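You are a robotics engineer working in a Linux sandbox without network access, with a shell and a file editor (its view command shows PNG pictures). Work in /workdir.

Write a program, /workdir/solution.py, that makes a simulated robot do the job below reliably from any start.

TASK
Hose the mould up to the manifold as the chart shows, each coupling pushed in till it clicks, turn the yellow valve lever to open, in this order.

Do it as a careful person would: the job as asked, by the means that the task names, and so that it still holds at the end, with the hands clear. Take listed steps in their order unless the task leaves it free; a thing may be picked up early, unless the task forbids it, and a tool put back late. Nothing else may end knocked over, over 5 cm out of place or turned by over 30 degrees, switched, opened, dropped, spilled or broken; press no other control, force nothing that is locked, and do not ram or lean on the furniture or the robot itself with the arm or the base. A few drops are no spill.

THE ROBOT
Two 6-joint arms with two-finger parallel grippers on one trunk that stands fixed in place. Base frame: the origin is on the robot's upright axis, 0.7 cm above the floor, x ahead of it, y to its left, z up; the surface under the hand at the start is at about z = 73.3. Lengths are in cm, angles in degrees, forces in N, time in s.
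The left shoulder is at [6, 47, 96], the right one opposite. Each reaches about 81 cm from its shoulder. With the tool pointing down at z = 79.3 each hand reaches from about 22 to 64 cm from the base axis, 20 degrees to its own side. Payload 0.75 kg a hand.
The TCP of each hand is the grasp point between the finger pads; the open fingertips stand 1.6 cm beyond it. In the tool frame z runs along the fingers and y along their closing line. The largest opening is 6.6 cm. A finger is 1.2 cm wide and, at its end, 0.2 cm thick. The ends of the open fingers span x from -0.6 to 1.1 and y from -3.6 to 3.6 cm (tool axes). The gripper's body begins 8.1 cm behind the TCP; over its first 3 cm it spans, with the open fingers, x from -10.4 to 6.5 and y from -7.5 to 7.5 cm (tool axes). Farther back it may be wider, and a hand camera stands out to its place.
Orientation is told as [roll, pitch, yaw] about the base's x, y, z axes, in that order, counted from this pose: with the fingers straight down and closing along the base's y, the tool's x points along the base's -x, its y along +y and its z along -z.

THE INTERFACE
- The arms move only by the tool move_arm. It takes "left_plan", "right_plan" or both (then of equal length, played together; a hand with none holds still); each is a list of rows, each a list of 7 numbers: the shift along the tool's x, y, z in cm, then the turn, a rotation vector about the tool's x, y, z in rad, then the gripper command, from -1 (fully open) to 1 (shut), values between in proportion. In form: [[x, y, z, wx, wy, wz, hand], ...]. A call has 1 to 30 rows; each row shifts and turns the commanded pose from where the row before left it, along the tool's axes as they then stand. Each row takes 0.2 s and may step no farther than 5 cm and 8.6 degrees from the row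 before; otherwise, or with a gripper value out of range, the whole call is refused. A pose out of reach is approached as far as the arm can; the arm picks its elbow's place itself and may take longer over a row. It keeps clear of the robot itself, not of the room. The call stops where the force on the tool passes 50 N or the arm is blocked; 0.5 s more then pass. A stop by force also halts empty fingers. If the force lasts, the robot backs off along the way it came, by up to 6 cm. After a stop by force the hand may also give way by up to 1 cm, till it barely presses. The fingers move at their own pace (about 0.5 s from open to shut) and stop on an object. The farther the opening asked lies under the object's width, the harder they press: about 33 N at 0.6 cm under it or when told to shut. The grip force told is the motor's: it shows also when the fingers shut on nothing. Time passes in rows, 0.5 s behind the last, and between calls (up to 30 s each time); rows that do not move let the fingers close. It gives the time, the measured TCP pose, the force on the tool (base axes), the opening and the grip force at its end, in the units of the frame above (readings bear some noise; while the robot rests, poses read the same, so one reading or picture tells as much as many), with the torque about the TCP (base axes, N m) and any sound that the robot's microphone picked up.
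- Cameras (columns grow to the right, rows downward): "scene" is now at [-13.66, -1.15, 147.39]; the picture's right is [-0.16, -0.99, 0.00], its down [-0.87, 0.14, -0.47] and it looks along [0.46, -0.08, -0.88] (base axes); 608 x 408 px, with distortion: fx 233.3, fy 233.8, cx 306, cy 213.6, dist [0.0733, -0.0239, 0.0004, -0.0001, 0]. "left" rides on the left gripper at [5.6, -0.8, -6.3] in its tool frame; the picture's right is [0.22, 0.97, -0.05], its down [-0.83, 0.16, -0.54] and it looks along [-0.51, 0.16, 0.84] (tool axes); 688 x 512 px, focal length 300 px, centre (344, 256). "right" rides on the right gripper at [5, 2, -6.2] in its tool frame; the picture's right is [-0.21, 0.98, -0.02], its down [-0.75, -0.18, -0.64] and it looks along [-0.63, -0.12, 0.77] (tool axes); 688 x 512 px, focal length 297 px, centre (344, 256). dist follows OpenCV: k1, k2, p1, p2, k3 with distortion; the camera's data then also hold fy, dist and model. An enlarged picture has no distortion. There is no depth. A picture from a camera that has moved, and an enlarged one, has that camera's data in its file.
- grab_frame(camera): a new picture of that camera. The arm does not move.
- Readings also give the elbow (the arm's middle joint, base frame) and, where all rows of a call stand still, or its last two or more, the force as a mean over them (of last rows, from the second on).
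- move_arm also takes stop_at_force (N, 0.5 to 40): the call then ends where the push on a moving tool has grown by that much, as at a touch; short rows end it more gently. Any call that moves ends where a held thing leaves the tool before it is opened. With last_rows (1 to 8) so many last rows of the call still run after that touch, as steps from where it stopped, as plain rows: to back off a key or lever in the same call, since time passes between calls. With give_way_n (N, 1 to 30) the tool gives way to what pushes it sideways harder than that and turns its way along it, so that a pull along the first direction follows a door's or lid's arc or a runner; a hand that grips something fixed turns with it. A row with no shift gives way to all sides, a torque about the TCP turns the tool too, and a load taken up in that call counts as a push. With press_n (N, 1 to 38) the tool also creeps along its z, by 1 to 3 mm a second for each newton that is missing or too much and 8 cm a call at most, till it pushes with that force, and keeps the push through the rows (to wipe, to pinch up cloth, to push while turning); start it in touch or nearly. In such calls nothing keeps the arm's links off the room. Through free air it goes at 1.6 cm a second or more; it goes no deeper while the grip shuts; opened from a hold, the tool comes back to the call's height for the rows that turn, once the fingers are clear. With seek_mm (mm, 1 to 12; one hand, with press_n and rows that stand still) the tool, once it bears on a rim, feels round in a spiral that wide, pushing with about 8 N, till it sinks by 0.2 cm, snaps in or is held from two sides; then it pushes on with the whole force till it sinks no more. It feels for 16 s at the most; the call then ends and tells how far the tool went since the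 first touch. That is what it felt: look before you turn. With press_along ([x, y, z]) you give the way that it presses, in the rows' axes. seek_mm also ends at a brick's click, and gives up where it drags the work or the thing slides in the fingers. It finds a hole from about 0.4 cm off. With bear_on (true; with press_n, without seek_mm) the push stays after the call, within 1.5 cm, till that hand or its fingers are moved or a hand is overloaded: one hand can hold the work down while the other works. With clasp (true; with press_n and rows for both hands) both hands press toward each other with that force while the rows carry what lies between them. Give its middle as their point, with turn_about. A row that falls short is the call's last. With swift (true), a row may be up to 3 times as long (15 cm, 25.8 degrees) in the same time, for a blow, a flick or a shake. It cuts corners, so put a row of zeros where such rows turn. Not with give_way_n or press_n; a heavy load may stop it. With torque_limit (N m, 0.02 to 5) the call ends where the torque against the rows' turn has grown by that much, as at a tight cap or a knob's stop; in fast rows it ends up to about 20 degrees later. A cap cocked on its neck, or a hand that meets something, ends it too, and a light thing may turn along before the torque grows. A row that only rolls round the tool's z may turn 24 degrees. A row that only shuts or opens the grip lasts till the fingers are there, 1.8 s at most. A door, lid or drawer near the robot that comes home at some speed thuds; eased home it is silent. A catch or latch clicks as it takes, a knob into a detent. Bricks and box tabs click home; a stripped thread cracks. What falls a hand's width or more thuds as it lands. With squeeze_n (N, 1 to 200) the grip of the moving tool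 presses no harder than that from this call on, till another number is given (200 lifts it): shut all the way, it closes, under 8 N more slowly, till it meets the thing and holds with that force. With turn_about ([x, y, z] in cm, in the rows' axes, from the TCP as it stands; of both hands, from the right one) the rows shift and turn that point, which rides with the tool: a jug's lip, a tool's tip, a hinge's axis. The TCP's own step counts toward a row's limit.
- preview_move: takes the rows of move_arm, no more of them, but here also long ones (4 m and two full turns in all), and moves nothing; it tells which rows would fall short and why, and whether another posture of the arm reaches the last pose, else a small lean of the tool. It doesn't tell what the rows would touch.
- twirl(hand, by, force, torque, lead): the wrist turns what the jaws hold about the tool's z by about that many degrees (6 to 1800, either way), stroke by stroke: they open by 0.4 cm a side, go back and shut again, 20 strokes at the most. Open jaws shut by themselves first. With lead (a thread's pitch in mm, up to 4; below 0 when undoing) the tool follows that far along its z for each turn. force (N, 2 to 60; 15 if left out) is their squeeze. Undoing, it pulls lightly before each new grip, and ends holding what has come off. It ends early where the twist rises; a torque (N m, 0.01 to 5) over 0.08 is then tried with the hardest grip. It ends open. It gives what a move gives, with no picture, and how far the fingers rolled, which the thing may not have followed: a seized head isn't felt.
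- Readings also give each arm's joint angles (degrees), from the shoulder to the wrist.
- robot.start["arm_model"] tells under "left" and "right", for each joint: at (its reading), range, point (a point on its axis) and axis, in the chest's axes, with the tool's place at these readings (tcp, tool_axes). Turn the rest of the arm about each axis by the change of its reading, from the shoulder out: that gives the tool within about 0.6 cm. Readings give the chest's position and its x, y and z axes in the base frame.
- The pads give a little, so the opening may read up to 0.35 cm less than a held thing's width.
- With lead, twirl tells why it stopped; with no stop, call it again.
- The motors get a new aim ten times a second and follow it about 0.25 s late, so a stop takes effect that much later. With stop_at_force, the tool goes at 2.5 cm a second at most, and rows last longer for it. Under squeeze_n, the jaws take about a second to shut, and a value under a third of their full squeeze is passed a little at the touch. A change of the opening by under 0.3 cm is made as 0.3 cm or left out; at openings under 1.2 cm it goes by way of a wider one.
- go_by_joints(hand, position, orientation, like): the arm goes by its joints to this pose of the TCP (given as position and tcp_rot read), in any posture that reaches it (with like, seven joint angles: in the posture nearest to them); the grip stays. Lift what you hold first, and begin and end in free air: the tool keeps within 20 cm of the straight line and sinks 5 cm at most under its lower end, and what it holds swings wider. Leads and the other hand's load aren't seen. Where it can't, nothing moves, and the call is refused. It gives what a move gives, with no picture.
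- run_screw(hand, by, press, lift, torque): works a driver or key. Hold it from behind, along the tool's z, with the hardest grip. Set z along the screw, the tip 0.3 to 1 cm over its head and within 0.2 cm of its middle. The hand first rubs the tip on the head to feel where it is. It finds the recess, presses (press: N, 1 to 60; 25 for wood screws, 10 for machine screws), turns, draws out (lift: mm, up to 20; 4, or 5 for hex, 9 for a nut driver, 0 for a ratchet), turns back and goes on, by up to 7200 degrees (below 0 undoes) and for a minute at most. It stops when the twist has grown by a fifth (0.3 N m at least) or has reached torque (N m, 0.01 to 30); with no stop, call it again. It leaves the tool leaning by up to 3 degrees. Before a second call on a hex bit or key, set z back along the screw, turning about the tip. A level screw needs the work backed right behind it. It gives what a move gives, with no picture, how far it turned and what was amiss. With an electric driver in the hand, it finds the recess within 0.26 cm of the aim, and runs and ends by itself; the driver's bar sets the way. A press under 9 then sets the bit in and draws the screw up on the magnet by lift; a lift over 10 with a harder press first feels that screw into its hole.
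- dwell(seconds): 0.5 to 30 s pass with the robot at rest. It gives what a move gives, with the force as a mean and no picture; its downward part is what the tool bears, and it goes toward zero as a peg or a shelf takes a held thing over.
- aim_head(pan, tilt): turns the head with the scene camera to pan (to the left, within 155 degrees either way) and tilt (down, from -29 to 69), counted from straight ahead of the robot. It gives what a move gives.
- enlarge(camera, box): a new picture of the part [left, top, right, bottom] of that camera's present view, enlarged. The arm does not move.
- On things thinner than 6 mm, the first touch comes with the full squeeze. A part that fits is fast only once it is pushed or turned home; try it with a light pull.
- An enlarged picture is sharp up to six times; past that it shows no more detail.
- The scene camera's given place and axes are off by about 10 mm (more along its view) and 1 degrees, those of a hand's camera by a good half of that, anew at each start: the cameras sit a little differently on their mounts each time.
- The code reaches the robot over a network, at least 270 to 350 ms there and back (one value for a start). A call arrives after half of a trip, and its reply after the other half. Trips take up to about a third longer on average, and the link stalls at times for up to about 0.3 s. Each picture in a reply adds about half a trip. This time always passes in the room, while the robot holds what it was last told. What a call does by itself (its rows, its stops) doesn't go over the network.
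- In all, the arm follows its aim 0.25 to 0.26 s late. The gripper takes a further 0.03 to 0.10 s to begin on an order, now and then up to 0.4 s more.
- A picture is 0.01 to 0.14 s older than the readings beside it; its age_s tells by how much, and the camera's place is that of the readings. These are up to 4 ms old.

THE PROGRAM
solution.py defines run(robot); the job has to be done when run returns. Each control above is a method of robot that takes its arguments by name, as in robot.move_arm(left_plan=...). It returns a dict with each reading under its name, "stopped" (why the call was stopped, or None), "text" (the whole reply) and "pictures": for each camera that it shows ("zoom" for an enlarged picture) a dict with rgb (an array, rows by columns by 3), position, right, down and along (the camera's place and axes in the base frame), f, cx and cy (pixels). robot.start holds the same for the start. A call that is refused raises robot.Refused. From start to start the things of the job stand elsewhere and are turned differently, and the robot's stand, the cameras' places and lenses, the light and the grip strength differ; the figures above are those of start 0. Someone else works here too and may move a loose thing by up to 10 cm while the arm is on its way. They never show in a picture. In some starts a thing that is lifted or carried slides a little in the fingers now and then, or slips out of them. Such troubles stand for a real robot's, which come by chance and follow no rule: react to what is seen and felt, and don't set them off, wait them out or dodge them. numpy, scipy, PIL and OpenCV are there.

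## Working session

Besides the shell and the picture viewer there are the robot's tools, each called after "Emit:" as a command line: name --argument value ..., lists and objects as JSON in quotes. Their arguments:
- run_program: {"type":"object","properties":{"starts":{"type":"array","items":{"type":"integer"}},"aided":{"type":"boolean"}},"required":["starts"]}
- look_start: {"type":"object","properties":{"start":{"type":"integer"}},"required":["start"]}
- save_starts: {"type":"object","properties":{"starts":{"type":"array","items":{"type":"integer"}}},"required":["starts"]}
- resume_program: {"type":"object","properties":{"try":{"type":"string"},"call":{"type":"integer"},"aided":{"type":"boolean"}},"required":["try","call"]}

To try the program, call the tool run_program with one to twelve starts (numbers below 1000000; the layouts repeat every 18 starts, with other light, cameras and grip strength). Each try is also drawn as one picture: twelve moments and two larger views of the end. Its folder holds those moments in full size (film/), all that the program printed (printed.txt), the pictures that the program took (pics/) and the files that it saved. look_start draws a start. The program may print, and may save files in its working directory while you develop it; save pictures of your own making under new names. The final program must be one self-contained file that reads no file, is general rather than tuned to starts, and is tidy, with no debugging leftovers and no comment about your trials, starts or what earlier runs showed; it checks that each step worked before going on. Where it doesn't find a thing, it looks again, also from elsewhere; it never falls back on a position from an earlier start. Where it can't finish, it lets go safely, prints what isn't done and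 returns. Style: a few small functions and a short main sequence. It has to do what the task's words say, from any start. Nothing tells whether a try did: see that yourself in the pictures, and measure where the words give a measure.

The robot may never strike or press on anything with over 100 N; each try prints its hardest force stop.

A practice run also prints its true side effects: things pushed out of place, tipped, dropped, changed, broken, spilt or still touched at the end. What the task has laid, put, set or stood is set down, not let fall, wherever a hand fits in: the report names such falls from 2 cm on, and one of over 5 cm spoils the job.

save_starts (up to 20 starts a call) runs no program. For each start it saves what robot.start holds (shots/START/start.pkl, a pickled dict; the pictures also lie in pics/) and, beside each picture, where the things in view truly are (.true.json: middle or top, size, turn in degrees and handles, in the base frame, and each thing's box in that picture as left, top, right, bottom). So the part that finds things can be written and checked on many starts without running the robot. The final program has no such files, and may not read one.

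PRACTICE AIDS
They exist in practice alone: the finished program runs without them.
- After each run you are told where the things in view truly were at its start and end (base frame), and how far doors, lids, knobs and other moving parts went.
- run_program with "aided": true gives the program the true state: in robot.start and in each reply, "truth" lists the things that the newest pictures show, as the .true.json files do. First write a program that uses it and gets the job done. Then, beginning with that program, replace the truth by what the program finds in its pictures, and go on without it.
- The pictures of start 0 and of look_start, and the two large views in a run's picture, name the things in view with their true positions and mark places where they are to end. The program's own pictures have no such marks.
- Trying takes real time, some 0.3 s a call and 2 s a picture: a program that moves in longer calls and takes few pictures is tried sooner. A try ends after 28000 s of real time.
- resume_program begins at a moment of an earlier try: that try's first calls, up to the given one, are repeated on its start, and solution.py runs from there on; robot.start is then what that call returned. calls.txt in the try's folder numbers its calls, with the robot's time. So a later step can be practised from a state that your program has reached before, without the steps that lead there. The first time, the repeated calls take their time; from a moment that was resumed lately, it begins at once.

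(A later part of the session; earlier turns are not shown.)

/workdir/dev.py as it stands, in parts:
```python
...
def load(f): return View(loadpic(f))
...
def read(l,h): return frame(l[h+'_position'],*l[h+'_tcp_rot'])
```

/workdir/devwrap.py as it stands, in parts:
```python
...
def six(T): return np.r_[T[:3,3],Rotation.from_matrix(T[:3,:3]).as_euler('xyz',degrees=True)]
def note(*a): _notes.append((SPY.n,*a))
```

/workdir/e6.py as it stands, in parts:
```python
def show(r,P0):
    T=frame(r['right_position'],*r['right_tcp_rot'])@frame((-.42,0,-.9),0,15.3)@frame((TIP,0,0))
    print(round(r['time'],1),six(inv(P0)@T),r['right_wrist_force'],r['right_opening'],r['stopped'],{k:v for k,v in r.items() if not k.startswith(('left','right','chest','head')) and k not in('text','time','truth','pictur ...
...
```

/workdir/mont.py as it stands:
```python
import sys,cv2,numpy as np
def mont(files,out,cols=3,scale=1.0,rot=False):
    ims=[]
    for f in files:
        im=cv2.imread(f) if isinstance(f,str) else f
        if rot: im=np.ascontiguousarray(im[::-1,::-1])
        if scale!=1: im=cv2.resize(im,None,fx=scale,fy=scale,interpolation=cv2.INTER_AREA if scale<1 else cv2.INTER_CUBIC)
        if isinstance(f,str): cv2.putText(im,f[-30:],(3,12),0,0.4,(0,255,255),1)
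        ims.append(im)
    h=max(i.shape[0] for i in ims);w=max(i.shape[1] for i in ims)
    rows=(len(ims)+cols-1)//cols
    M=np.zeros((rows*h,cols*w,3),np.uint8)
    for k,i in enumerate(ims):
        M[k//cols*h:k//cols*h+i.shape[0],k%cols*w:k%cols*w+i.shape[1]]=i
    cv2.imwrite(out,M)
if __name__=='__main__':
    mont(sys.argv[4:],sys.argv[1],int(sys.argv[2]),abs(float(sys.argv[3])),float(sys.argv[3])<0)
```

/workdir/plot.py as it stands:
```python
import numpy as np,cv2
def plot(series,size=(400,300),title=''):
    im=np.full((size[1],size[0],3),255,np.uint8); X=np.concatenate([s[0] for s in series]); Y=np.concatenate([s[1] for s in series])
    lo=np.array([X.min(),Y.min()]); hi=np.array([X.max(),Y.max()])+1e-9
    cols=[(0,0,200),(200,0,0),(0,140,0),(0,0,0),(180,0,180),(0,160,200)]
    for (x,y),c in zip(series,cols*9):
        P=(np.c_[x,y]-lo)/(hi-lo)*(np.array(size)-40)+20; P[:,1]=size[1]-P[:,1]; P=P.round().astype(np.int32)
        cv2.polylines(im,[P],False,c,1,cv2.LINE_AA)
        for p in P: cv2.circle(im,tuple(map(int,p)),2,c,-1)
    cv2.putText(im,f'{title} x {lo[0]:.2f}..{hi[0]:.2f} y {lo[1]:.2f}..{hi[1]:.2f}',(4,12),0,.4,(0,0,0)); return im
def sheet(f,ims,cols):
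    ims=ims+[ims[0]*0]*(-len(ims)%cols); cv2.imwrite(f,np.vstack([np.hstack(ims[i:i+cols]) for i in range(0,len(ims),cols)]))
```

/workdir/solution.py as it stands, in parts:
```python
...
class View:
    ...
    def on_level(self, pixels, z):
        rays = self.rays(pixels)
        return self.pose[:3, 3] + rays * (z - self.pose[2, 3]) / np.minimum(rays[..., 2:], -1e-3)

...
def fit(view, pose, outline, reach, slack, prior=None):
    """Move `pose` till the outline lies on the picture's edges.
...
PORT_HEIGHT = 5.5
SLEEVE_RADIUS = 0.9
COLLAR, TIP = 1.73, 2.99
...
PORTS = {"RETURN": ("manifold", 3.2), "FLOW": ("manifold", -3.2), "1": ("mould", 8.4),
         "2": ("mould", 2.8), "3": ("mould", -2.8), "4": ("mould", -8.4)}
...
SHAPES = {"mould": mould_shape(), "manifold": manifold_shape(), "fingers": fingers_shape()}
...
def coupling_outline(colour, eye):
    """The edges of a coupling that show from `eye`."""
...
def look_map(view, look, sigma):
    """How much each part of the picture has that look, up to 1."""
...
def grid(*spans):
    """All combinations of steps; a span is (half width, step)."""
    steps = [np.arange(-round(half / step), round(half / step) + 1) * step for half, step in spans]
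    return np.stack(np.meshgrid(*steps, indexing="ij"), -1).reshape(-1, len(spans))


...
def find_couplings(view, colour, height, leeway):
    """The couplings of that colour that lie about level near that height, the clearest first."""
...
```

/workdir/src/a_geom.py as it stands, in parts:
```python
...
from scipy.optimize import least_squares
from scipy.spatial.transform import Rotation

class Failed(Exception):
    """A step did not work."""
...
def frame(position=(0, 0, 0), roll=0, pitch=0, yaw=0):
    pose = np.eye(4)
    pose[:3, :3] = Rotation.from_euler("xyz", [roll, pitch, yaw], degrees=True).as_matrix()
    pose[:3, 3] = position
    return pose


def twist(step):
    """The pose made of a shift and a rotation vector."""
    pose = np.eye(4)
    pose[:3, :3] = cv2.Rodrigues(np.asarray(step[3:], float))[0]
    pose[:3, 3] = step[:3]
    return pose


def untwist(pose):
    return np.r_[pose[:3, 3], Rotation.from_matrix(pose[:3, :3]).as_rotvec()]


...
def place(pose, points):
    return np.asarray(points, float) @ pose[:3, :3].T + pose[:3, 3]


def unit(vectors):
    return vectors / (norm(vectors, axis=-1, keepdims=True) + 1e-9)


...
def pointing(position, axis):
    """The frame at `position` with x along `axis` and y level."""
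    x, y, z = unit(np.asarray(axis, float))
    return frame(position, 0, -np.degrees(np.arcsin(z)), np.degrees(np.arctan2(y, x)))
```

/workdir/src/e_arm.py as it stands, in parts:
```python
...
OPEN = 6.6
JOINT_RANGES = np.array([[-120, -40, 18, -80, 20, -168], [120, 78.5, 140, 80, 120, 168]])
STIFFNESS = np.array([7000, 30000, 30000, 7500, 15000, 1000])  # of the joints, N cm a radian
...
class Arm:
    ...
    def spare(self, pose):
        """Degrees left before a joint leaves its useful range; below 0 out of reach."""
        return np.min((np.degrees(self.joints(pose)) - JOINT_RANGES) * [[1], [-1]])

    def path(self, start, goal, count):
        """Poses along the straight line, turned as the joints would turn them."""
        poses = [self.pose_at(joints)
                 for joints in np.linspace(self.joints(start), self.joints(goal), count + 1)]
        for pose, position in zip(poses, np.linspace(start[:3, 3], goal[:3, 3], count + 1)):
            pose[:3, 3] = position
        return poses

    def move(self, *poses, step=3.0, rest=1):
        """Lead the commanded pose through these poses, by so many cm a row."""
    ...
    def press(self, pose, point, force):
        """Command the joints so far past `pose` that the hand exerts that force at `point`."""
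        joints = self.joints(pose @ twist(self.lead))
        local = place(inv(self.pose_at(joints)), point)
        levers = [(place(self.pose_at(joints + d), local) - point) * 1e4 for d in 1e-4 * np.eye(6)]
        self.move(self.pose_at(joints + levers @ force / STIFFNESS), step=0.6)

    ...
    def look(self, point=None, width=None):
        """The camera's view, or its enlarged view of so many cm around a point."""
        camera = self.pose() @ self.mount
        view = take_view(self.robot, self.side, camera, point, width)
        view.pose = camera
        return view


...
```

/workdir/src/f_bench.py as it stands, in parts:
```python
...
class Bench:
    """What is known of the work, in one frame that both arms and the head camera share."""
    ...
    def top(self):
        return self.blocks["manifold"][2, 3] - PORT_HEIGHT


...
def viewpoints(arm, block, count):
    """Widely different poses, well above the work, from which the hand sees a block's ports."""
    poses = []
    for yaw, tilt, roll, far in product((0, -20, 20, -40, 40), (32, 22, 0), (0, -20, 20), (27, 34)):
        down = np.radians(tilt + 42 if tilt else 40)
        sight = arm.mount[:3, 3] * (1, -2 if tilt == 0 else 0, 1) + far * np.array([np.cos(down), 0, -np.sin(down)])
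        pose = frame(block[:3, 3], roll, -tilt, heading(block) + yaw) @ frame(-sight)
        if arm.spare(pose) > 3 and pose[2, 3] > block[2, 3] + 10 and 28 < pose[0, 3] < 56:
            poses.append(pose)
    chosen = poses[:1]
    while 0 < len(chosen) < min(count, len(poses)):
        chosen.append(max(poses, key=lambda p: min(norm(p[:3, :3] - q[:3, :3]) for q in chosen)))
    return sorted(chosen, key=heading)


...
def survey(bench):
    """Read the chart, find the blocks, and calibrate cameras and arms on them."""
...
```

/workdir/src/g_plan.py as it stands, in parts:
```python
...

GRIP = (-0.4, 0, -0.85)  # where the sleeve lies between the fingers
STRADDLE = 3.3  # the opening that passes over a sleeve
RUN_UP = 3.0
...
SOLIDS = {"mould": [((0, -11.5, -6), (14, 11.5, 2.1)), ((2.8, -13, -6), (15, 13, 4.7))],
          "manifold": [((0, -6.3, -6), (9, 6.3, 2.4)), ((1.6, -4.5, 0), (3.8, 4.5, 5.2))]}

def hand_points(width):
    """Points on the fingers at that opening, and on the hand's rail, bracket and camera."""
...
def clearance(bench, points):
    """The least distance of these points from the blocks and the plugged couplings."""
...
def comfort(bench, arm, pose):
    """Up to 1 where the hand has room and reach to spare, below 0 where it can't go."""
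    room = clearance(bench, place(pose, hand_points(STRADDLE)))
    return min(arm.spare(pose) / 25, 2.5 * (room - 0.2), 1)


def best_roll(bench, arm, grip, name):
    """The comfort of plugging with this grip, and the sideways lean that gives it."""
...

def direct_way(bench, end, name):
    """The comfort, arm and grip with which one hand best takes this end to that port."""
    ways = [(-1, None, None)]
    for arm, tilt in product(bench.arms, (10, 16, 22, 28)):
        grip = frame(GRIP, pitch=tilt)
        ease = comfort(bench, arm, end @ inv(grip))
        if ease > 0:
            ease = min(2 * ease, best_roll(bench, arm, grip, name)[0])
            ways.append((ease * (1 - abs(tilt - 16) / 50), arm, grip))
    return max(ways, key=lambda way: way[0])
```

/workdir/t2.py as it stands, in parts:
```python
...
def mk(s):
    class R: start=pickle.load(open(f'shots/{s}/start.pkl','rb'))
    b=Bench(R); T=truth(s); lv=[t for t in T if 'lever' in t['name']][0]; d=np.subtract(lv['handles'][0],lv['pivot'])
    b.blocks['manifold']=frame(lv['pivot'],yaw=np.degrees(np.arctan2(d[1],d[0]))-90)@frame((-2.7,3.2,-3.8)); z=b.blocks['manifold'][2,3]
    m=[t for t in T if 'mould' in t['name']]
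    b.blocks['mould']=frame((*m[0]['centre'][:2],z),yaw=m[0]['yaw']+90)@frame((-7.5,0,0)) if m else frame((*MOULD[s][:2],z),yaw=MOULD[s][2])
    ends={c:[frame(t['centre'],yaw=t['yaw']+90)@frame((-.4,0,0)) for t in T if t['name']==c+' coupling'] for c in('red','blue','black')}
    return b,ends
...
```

View /workdir/tmp/m.png

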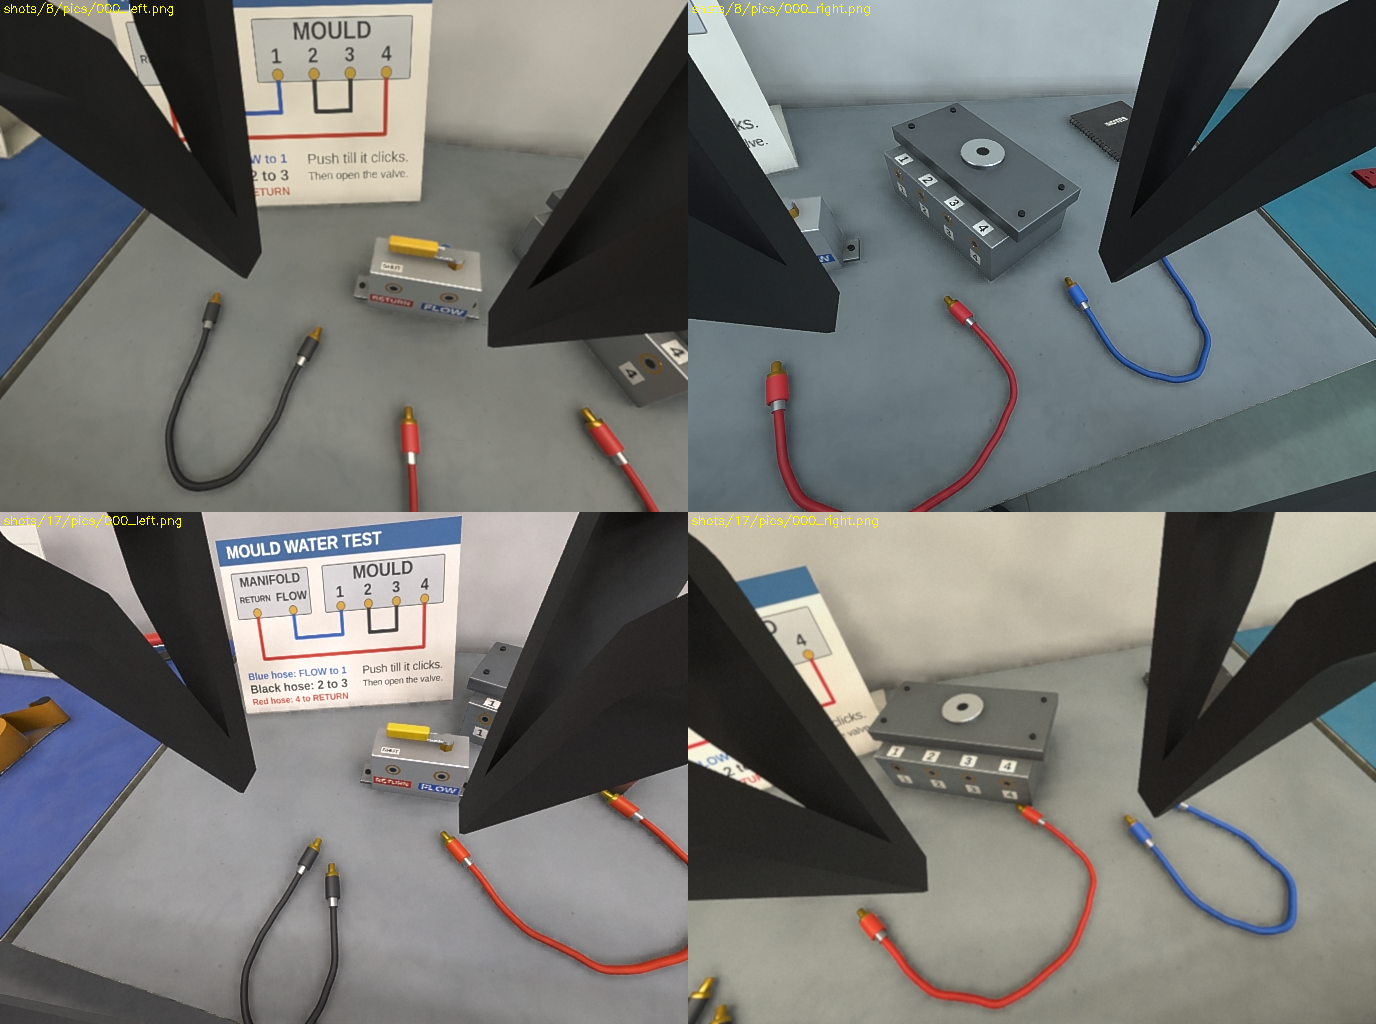

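```bash
cd /workdir && python - <<'EOF'
s=open('src/e_arm.py').read()
s=s.replace('[[-120, -40, 18, -80, 20, -168], [120, 78.5, 140, 80, 120, 168]]','[[-120, -40, 18, -85, 10, -168], [120, 78.5, 152, 85, 120, 168]]')
open('src/e_arm.py','w').write(s)
s=open('src/f_bench.py').read()
s=s.replace('arm.spare(pose) > 3 and','arm.spare(pose) > 5 and')
open('src/f_bench.py','w').write(s)
s=open('src/g_plan.py').read()
s=s.replace('(9, 6.3, 2.4)','(5.6, 6.3, 2.4)').replace('''GRIP = (-0.4, 0, -0.85)  # where the sleeve lies between the fingers
''','''# Poses of a coupling in the hand, by how far the hand leans back over the hose.
GRIPS = {tilt: frame((-0.4, 0, -0.85), pitch=tilt) for tilt in range(-2, 29, 6)}
''')
s=s[:s.index('def direct_way')]+'''def plugging_ways(bench, name):
    """The comfort, arm and grip of each way to reach that port."""
    ways = [(best_roll(bench, arm, grip, name)[0] * (1 - abs(tilt - 16) / 40), arm, grip)
            for arm, (tilt, grip) in product(bench.arms, GRIPS.items())]
    return [way for way in ways if way[0] > 0]


def best_way(bench, end, ways):
    """The best of these ways for a hand that first has to reach that coupling."""
    ways = [(min(ease, 2 * comfort(bench, arm, end @ inv(grip))), arm, grip)
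            for ease, arm, grip in ways]
    return max(ways, key=lambda way: way[0], default=(-1, None, None))


def clutter(bench, colour):
    """Points on the bench where other hoses than this one show."""
    view = bench.look((38, 0, bench.top()), 90)
    looks = {"red", "blue", "dark"} - {colour.replace("black", "dark")}
    mask = np.any([look_map(view, look, 0.7) > 0.6 for look in looks], axis=0)
    return view.on_level(np.argwhere(mask)[::3, ::-1], bench.top() + 1)


def relay_spot(bench, colour, arm, grip, name):
    """A free spot that this hand reaches, and from where a hand gets on to the port."""
    ways, others, port = plugging_ways(bench, name), KDTree(clutter(bench, colour)), bench.port(name)

    def merit(spot):
        body = place(spot, [(x, 0, 0) for x in (-4, -2, 0, 2)])
        room = min(others.query(body)[0].min(), clearance(bench, body) - 2, 4)
        return 3 * room - norm(spot[:3, 3] - place(port, (-14, 0, 0)))

    places = (36, 0, bench.top() + SLEEVE_RADIUS) + grid((7, 1.4), (36, 1.5), (0, 1))
    for spot in sorted((frame(point, yaw=-25 * np.sign(arm.shoulder[1])) for point in places),
                       key=merit, reverse=True):
        if comfort(bench, arm, spot @ inv(grip)) > 0.1 and best_way(bench, spot, ways)[0] > 0.1:
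            return spot
    raise Failed(f"there is no free spot to hand the {colour} hose on")


def route(bench, arm, start, goal):
    """Poses that lead a held coupling low over the bench and round the blocks."""
    def room(poses):
        if min(arm.spare(pose) for pose in poses) < -2:
            return -1
        return clearance(bench, np.concatenate([place(pose, points) for pose in poses]))

    points = np.r_[hand_points(2)[::3], [(2.6, 0, -2), (-3, 0, -1), (0, 0, -1.8)]]
    for height in (3.8, 6, 9):
        ends = [frame((0, 0, bench.top() + PORT_HEIGHT + height - pose[2, 3])) @ pose
                for pose in (start, goal)]
        for aside in sorted(grid((16, 4), (16, 4), (0, 1)), key=norm):
            via = frame(aside) @ arm.path(*ends, 2)[1]
            if room(arm.path(ends[0], via, 8) + arm.path(via, ends[1], 8)) > np.clip(0.8 * room(ends), 0.8, 2.5):
                return ends[0], via, ends[1]
    raise Failed("there is no way round the blocks")
'''
open('src/g_plan.py','w').write(s)
s=open('src/a_geom.py').read()
s=s.replace('from scipy.spatial.transform','from scipy.spatial import KDTree\nfrom scipy.spatial.transform')
s=s.replace('''def unit(''','''def raised(pose, height):
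    return frame((0, 0, height)) @ pose


def unit(''')
open('src/a_geom.py','w').write(s)
EOF
cat > src/h_work.py <<'EOF'


# ---------------------------------------------------------------- picking a coupling up

def withdraw(bench, arm):
    """Let go, draw the fingers off and take the hand out of the head camera's view."""
    if arm.jaws < STRADDLE:
        arm.grip(STRADDLE)
    clear = arm.pose() @ frame((0, 0, 4))
    arm.move(clear, step=1, rest=0)
    arm.move(raised(clear, max(0, bench.top() + 22 - clear[2, 3])), arm.home, rest=0)


def bench_views(bench):
    """Views of the bench in front of the blocks: by the head, then from above by the hands."""
    for y, width in ((0, 62), (-28, 62), (28, 62)):
        yield bench.look((42, y, bench.top()), width)
    for x, y in product((30, 44), (-10, 10, -30, 30)):
        arm = bench.arms[y < 0]
        arm.jaws = OPEN
        arm.move(frame((x, y, bench.top() + 24), pitch=20), rest=2)
        view = arm.look()
        arm.move(arm.home, rest=0)
        yield view


def loose_ends(bench, colour):
    """The couplings of that hose that are not plugged in, from left to right."""
    ports = [name for name in bench.chart[colour] if name in bench.plugged]
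    known = [place(bench.port(name), (-COLLAR, 0, 0)) for name in ports]
    ends = []
    for view in bench_views(bench):
        for end in find_couplings(view, colour, bench.top() + SLEEVE_RADIUS, 1):
            ray = unit(end[:3, 3] - view.pose[:3, 3])
            if all(norm(np.cross(ray, point - end[:3, 3])) > 1.7 for point in known):
                known.append(end[:3, 3])
                ends.append(end)
        if len(known) >= 2:
            break
    ends = ends[:2 - len(ports)]
    left = sum(end[:3, 1] for end in ends)
    note('ends', colour, *ends, *truths(colour))  #DEV
    return sorted(ends, key=lambda end: -end[:3, 3] @ left)


def find_end_below(bench, arm, colour, end):
    view = arm.look()
    for height in (SLEEVE_RADIUS, 2.5, 4.5):
        found = find_couplings(view, colour, bench.top() + height, 4)
        found = [pose for pose in found
                 if norm(pose[:3, 3] - end[:3, 3]) < 6 and pose[:3, 0] @ end[:3, 0] > 0.7]
        if found:
            return min(found, key=lambda pose: norm(pose[:3, 3] - end[:3, 3]))
    raise Failed(f"the {colour} coupling is not where it was seen")


def refit(view, colour, pose, reach):
    pose, hits = fit(view, pose, lambda eye: coupling_outline(colour, eye), reach,
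                     (1.5, 1.5, 1.5, 0.1, 10, 10))
    note('refit', hits.mean())  #DEV
    if hits.mean() < 0.35:
        raise Failed(f"the {colour} coupling has moved")
    return pose


def pick(bench, arm, colour, end, grip):
    """Take a coupling by its sleeve, looking again at each stage of the way down."""
    arm.jaws, arm.lead = 4.5, np.zeros(6)
    hover = raised(end @ frame((-2, 0, 0)) @ inv(grip), 10)
    arm.move(raised(hover, 10), hover, rest=2)
    end = find_end_below(bench, arm, colour, end)
    arm.jaws = STRADDLE
    for height in (5, 2.2):
        end = pointing(end[:3, 3], end[:3, 0])
        note('pick', end)  #DEV
        arm.ease(raised(end @ inv(grip), height), learn=1)
        end = refit(arm.look(), colour, end, 0.7)
    goal = pointing(end[:3, 3], end[:3, 0]) @ inv(grip)
    for _ in range(3):
        miss = arm.ease(goal, learn=0.7)
        note('down', end, miss, arm['wrist_force'])  #DEV
        if norm(miss[:3]) < 0.3:
            arm.grip(0)
            break
        arm.ease(raised(goal, 2))
    note('opening', arm['opening'])  #DEV
    if not 1.4 < arm["opening"] < 1.9:
        raise Failed(f"the {colour} coupling was not gripped")


def carry(bench, arm, goal):
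    arm.move(*route(bench, arm, arm.pose(), goal), goal, step=2, rest=2)
    if arm["opening"] < 1.4:
        raise Failed("the coupling slipped out of the fingers")


def lay_down(bench, arm, spot, grip):
    goal = spot @ inv(grip)
    carry(bench, arm, raised(goal, 3.5))
    arm.lead = np.zeros(6)
    arm.ease(raised(goal, 1.5), learn=1)
    arm.ease(raised(goal, 0.1))


# ---------------------------------------------------------------- plugging it in

def sight(bench, arm, colour, name, grip, reach):
    """Measure the held coupling and its port in one picture. Gives the grip."""
    block = PORTS[name][0]
    view = arm.look(place(arm.pose() @ grip, (1.5, 0, 0)), 12)
    grip = inv(arm.pose()) @ refit(view, colour, arm.pose() @ grip, reach)
    pose, hits = fit(view, bench.blocks[block], SHAPES[block].outline, reach,
                     (0.5, 0.5, 0.5, 0.3, 0.3, 0.3))
    note('sight', grip, pose, hits.sum())  #DEV
    if hits.sum() < 45:
        raise Failed(f"port {name} is not where it was seen")
    bench.blocks[block] = pose
    return grip


def tip_in(bench, arm, name, grip):
    """The place of the held coupling's tip in its port's frame."""
    return place(inv(bench.port(name)) @ arm.pose() @ grip, (TIP, 0, 0))


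def at_port(bench, name, roll, grip, depth, aside=0):
    return bench.port(name) @ frame((depth - TIP, 0, 0), roll) @ frame((0, aside, 0)) @ inv(grip)


def enter(bench, arm, colour, name, grip):
    """Rehearse the run-up till it is true, then run the tip into the bore. Gives the grip."""
    def run_up(depth, learn=0.0):
        arm.move(at_port(bench, name, roll, grip, -RUN_UP) @ twist(arm.lead), step=1.2, rest=0)
        miss = arm.ease(at_port(bench, name, roll, grip, depth), learn)
        note('run', depth, inv(bench.port(name)) @ arm.pose() @ grip @ frame((TIP, 0, 0)), arm['wrist_force'])  #DEV

    roll = best_roll(bench, arm, grip, name)[1]
    carry(bench, arm, at_port(bench, name, roll, grip, -RUN_UP, 0.5 * arm.mount[1, 3]))
    grip = sight(bench, arm, colour, name, grip, 0.6)
    arm.lead = np.zeros(6)
    for attempt in range(12):
        run_up(-0.6 if attempt else -1, learn=0.55 if attempt else 1)
        grip = sight(bench, arm, colour, name, grip, 0.25)
        if attempt and norm(tip_in(bench, arm, name, grip)[1:]) < 0.2:
            run_up(0.8)
            if tip_in(bench, arm, name, grip)[0] > 0.33:
                return grip
    raise Failed(f"the {colour} coupling does not go into port {name}")


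def push_home(bench, arm, name, grip):
    """Push along the bore, ever harder, till the coupling clicks; then ease off."""
    port = bench.port(name)
    roll = np.degrees(untwist(inv(port) @ arm.pose() @ grip)[3])
    home = at_port(bench, name, roll, grip, TIP - COLLAR)
    arm.sounds.clear()
    for force in range(3, 55, 3):
        arm.press(home, port[:3, 3], force * port[:3, 0])
        note('push', force, inv(port) @ arm.pose() @ grip @ frame((TIP, 0, 0)), arm['wrist_force'])  #DEV
        if arm.sounds or norm(tip_in(bench, arm, name, grip)[1:]) > 0.6:
            break
    arm.move(arm.pose(), step=1)
    if not any("snap" in sound or "click" in sound for sound in arm.sounds):
        raise Failed(f"the coupling did not click in port {name}")
    bench.plugged.add(name)


def connect(bench, colour, name, other_end=False):
    """Bring an end of that hose to its port, or nearer to it where no hand reaches both."""
    ends = loose_ends(bench, colour)
    if not ends:
        raise Failed(f"the {colour} coupling was not found")
    end = ends[-((name == bench.chart[colour][1]) != other_end)]
    ease, arm, grip = best_way(bench, end, plugging_ways(bench, name))
    spot = None
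    if ease < 0.05:
        ways = [(1 - abs(tilt - 22) / 40, arm, grip) for arm in bench.arms for tilt, grip in GRIPS.items()]
        ease, arm, grip = best_way(bench, end, ways)
        if ease < 0:
            raise Failed(f"the {colour} coupling is out of reach")
        spot = relay_spot(bench, colour, arm, grip, name)
    note('PLAN', colour, name, arm.side, ease, grip, spot)  #DEV
    try:
        pick(bench, arm, colour, end, grip)
        if spot is None:
            push_home(bench, arm, name, enter(bench, arm, colour, name, grip))
        else:
            lay_down(bench, arm, spot, grip)
    except Failed:
        if arm.jaws == 0 and arm["opening"] > 0.5:
            arm.move(arm.pose() @ grip @ frame((-2, 0, 0)) @ inv(grip), step=0.6)
            lay_down(bench, arm, end, grip)
        raise
    finally:
        withdraw(bench, arm)


def hose_up(bench):
    colours = {name: colour for colour, names in bench.chart.items() for name in names}
    for name in ORDER:
        for attempt in range(4):
            if name not in bench.plugged:
                snapshot(bench)  #DEV
                try:
                    connect(bench, colours[name], name)
                except Failed as why:
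                    print(f"Port {name}: {why}.")
                    note('FAILED', why)  #DEV
EOF
cat > m1.py <<'EOF'

ORDER=['4','3','2','RETURN','FLOW','1']
def run(robot):
    bench=restored(robot)
    if bench is None:
        bench=Bench(robot); survey(bench)
    hose_up(bench); snapshot(bench)
    bench.look((48,-5,75),70); print(bench.plugged)
EOF
cat >> devwrap.py <<'EOF'
def truths(colour): return [(t['centre'],t['yaw']+90,t.get('tilt')) for t in SPY.truth or [] if t['name']==colour+' coupling']
def snapshot(b):
    keep=lambda o:{k:v for k,v in vars(o).items() if k not in('robot','reply','arms')}
    _pk.dump((keep(b),[keep(a) for a in b.arms],{k:{**{x:y for x,y in p.items() if x!='rgb'},'shape':np.shape(p['rgb'])} for k,p in SPY.start['pictures'].items()},SPY.n),open(f'state{SPY.n}.pkl','wb')); note('SNAP')
def restored(robot):
    if '_STATE' not in globals(): return None
    import base64
    B,A,P,SPY.n=_pk.loads(base64.b64decode(_STATE)); robot.start={**robot.start,'pictures':{k:{**p,'rgb':np.zeros(p['shape'],np.uint8)} for k,p in P.items()}}
    b=Bench(robot); vars(b).update(B)
    for a,d in zip(b.arms,A): vars(a).update(d)
    return b
EOF
cat > build.sh <<'EOF'
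#!/bin/bash
cat src/[a-y]_*.py $1 devwrap.py > solution.py
if [ -n "$2" ]; then echo "_STATE='$(base64 -w0 $2)'" >> solution.py; fi
python -c "import ast;ast.parse(open('solution.py').read())"
EOF
./build.sh m1.py; python - <<'EOF'
from t2 import *
import time
b,E=mk(6); t=time.time(); w=plugging_ways(b,'4'); e,a,g=best_way(b,E['red'][0],w); print(e,time.time()-t)
r=route(b,a,E['red'][0]@inv(g),at_port(b,'4',0,g,-3)); print([six(x) for x in r],time.time()-t)
EOF
```

```text
0.4302589355565567 0.06842780113220215
[array([ 37.96,   6.23,  83.3 ,   0.  , -22.  ,  11.  ]), array([ 38.56, -18.  ,  83.3 ,   0.06, -11.41,  41.75]), array([ 63.15, -26.24,  83.3 ,   0.  , -22.  ,  72.  ])] 0.13992667198181152
```

Emit:
run_program --starts '[3]' --aided true

```text
start 3: the program crashed; ended at 850 s after 414 calls; force stops 2, the hardest at 50 N; side effects: none; picture: runs/013_start3/film.png
truly, at the start (base frame, cm): black hose middle [28.6, 33.7, 73.7]; black coupling middle [36.6, 26.3, 74.1], turned -155.0 degrees; black coupling middle [31.8, 23.6, 74.1], turned -138.0 degrees; red hose middle [25.4, -1.6, 73.7]; red coupling middle [33.8, 7.4, 74.1], turned -100.0 degrees; red coupling middle [38.5, -4.8, 74.1], turned -51.0 degrees; blue hose middle [26.9, -23.5, 73.7]; blue coupling middle [35.9, -23.3, 74.1], turned -130.0 degrees; blue coupling middle [38.2, -28.6, 74.1], turned -91.0 degrees; yellow valve lever middle [51.6, 15.5, 83.2], turned to 0.0 degrees (shut 0.0, open 90.0); steel mould middle [57.0, -9.2, 78.5], turned -79.0 degrees
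truly, at the end (base frame, cm): black hose middle [40.2, -13.5, 78.0]; black coupling middle [47.3, -8.4, 78.7], turned -80.0 degrees; black coupling middle [39.4, -4.8, 74.4], turned 23.0 degrees; red hose middle [42.1, -1.1, 77.7]; red coupling middle [47.4, 17.8, 78.8], turned -94.0 degrees; red coupling middle [50.0, -19.2, 78.8], turned -81.0 degrees; blue hose middle [25.5, -25.9, 73.7]; blue coupling middle [36.3, -22.7, 74.1], turned -103.0 degrees; blue coupling middle [36.2, -29.8, 74.1], turned -81.0 degrees; yellow valve lever middle [51.6, 15.5, 83.2], turned to 0.0 degrees (shut 0.0, open 90.0)
truly, parts that move: yellow valve lever turns from 0 (shut) to 90 (open) degrees: 0 at the start, 0 to 0 on the way, 0 at the end
Port 3: the black coupling is not where it was seen.
Port 3: the black coupling is not where it was seen.
Port 3: the black coupling is not where it was seen.
Port 2: the black coupling is not where it was seen.
Port 2: stopped in row 4 (left hand): the force on the tool passed its limit at 50 N (the readings are from after the stop); the commanded pose is now the measured one.
Port 2: stopped in row 3 (left hand): the force on the tool passed its limit at 50 N (the readings are from after the stop); the commanded pose is now the measured one.
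Port 2: the black coupling was not gripped.
Port FLOW: the blue coupling is not where it was seen.
Port FLOW: the blue coupling is not where it was seen.
Port FLOW: the blue coupling is not where it was seen.
Port FLOW: the blue coupling is not where it was seen.
Port 1: the blue coupling does not go into port 1.
Port 1: the blue coupling was not gripped.
Port 1: the blue coupling was not gripped.
Port 1: the blue coupling was not gripped.
{'4', 'RETURN'}
Traceback (most recent call last):
  File "solution.py", line 1058, in run
    _pk.dump(SPY.log,open('log.pkl','wb')); _pk.dump(_notes,open('notes.pkl','wb'))
                                            ~~~~~~~~^^^^^^^^^^^^^^^^^^^^^^^^^^^^^^^
_pickle.PicklingError: Can't pickle <class '<run_path>.Failed'>: import of module '<run_path>' failed
```

```bash
cd /workdir; sed -i "s/note('FAILED', why)/note('FAILED', str(why)[:60])/" src/h_work.py; awk '$1>=46 && $1<=215' runs/013_start3/notes.txt | cut -c1-190
```

```text
awk: fatal: cannot open file `runs/013_start3/notes.txt' for reading: No such file or directory
```

View /workdir/runs/013_start3/film.png

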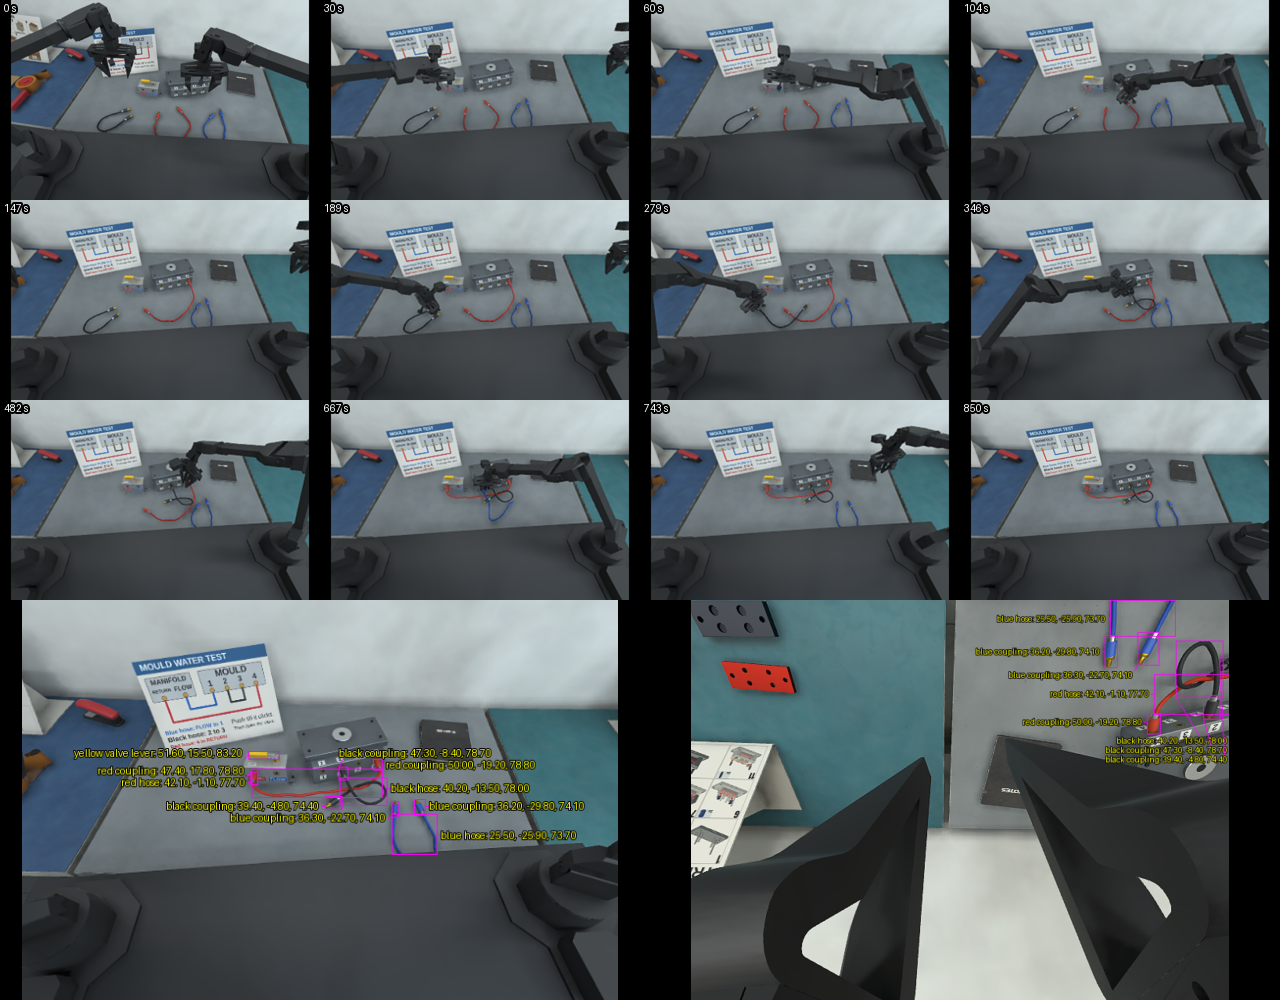

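```bash
cd /workdir && cat >> dev.py <<'EOF'
def note(*a):
    if VERB: print(*[six(x) if getattr(x,'shape',0)==(4,4) else x for x in a])
VERB=False
def truths(c): return []
def runpath(n): return glob.glob(f'/workdir/runs/{int(n):03d}_*')[0]
def bench_of(run,n=0):
    fs=sorted(glob.glob(run+'/state*.pkl'),key=lambda f:int(f.split('state')[-1][:-4])); f=([x for x in fs if int(x.split('state')[-1][:-4])<=n] or fs[:1])[-1]
    B,A,P,_=pickle.load(open(f,'rb'))
    class R: start=pickle.load(open('/workdir/shots/0/start.pkl','rb'))
    b=Bench(R); vars(b).update(B)
    for a,d in zip(b.arms,A): vars(a).update(d)
    return b
def views(run):
    """{call number: (camera, file, log entry)}"""
    L=[l for l in pickle.load(open(run+'/log.pkl','rb')) if l[1]=='pic']
    F=sorted((f for f in glob.glob(run+'/pics/*.png')),key=lambda f:int(os.path.basename(f).split('_')[0]))[-len(L):]
    return {l[3]['n']:(l[0],f,l[3]) for f,l in zip(F,L)}
def view_at(run,n,V=None):
    cam,f,r=(V or views(run))[n]; b=bench_of(run,n); v=load(f); a=None
    if cam=='scene': v.pose=b.head@b.head_fix
    else: a=b.arms[cam=='right']; a.reply=r; v.pose=a.pose()@a.mount
    return v,b,a,r
EOF
python - <<'EOF'
from dev import *
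run=runpath(13); V=views(run); print(sorted(int(f.split('state')[-1][:-4]) for f in glob.glob(run+'/state*')))
print([(n,c[0]) for n,(c,f,r) in V.items() if n>46 and 'zoom' not in f])
L=pickle.load(open(run+'/log.pkl','rb')); print([(l[3]['n'],l[3]['heard']) for l in L if l[1]=='call' and l[3].get('heard')],[(l[3]['n']) for l in L if l[3].get('stopped')])
EOF
```

```text
[46, 78, 108, 113, 118, 123, 129, 200, 229, 244, 275, 280, 285, 290, 295, 365, 381, 397, 413]
[(49, 'r'), (51, 'r'), (53, 'r'), (83, 'r'), (86, 'l'), (89, 'r'), (92, 'l'), (96, 'l'), (98, 'l'), (100, 'l'), (111, 'r'), (116, 'r'), (121, 'r'), (126, 'l'), (132, 'l'), (134, 'l'), (136, 'l'), (203, 'l'), (205, 'l'), (207, 'l'), (232, 'r'), (234, 'r'), (236, 'r'), (247, 'l'), (249, 'l'), (251, 'l'), (278, 'r'), (283, 'r'), (288, 'r'), (293, 'r'), (298, 'r'), (300, 'r'), (302, 'r'), (369, 'r'), (371, 'r'), (373, 'r'), (385, 'r'), (387, 'r'), (389, 'r'), (401, 'r'), (403, 'r'), (405, 'r')]
[(74, 'snap'), (271, 'snap')] [193, 224, 226]
```

```bash
cd /workdir && python - <<'EOF'
from dev import *
run=runpath(13); V=views(run)
mont('tmp/m.png',3,-.62,[V[n][1] for n in (96,111,126,278,298,236,373)]+[V[81][1],V[414][1]])
EOF
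```

```text
[ WARN:0@0.310] global loadsave.cpp:275 findDecoder imread_('t'): can't open/read file: check file path/integrity
Traceback (most recent call last):
  File "<stdin>", line 3, in <module>
  File "/workdir/mont.py", line 7, in mont
    if scale!=1: im=cv2.resize(im,None,fx=scale,fy=scale,interpolation=cv2.INTER_AREA if scale<1 else cv2.INTER_CUBIC)
                                                                                         ^^^^^^^
TypeError: '<' not supported between instances of 'list' and 'int'
```

View /workdir/tmp/m.png

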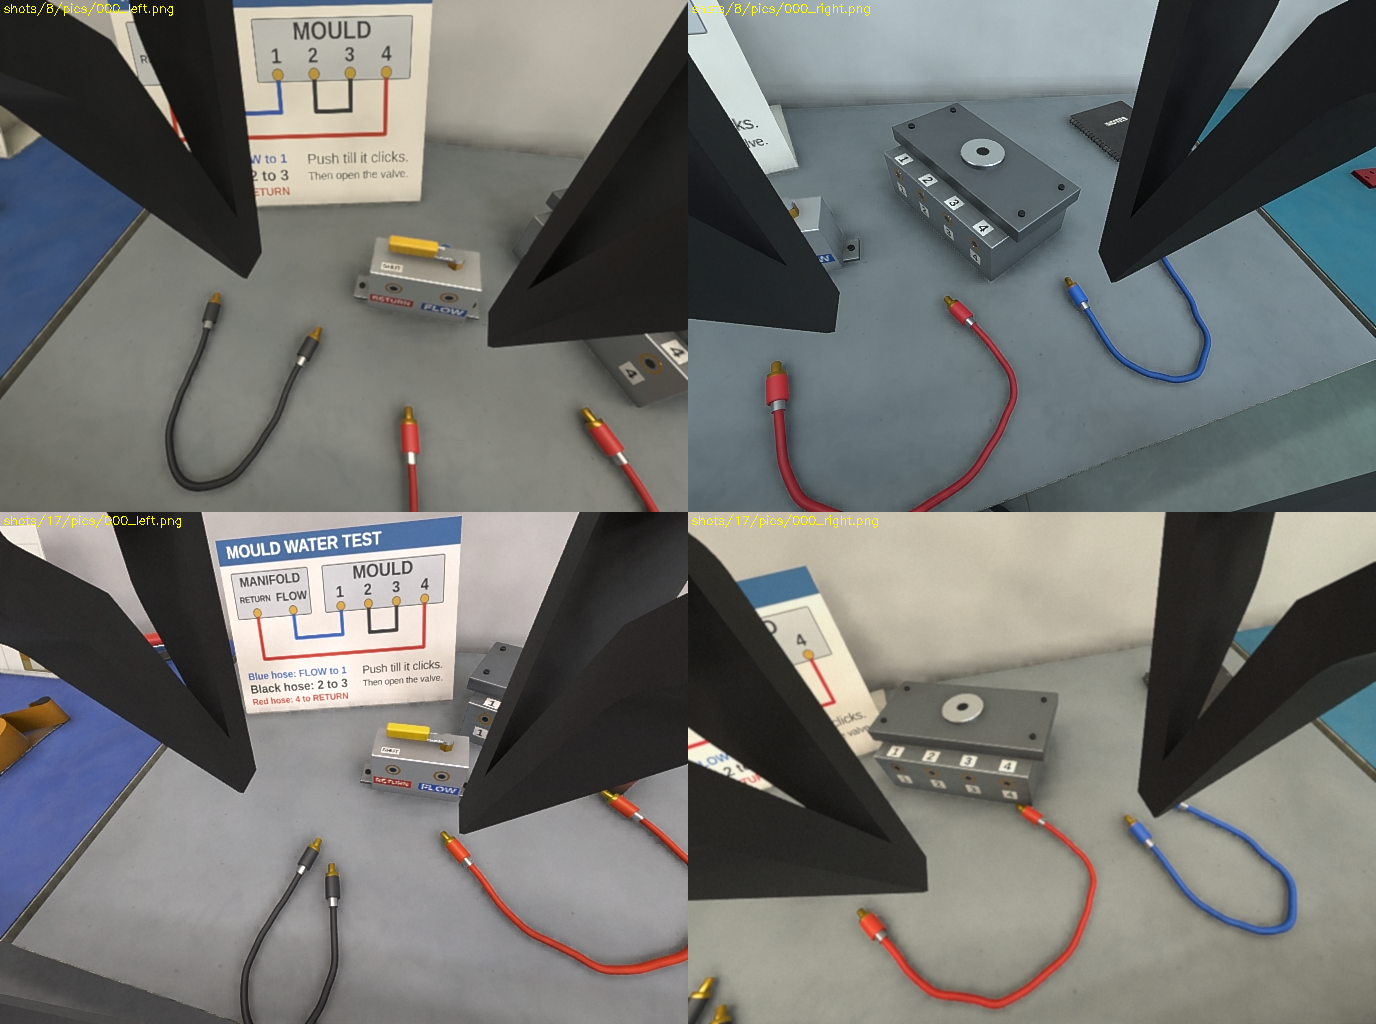

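```bash
cd /workdir && cat > pv.py <<'EOF'
# pv.py run cols scale n n n ... : pictures by call number (hand views turned upright)
from dev import *
from plot import sheet
run=runpath(sys.argv[1]); V=views(run); s=float(sys.argv[3]); ims=[]
for n in map(int,sys.argv[4:]):
    n=max(k for k in V if k<=n); im=cv2.imread(V[n][1])
    if V[n][0]!='scene': im=im[::-1,::-1]
    im=cv2.resize((255*(im/255)**.8).astype(np.uint8),(int(688*s),int(688*s*im.shape[0]/im.shape[1])),interpolation=cv2.INTER_AREA if s<1 else cv2.INTER_CUBIC)
    cv2.putText(im,f'{n} {V[n][0]}',(3,14),0,.5,(0,255,255),1); ims.append(im)
h=max(i.shape[0] for i in ims); sheet('tmp/m.png',[np.pad(i,((0,h-i.shape[0]),(0,0),(0,0))) for i in ims],int(sys.argv[2]))
EOF
python pv.py 13 3 .62 96 111 126 278 298 236 373 81 414
```

```text
(no output)
```

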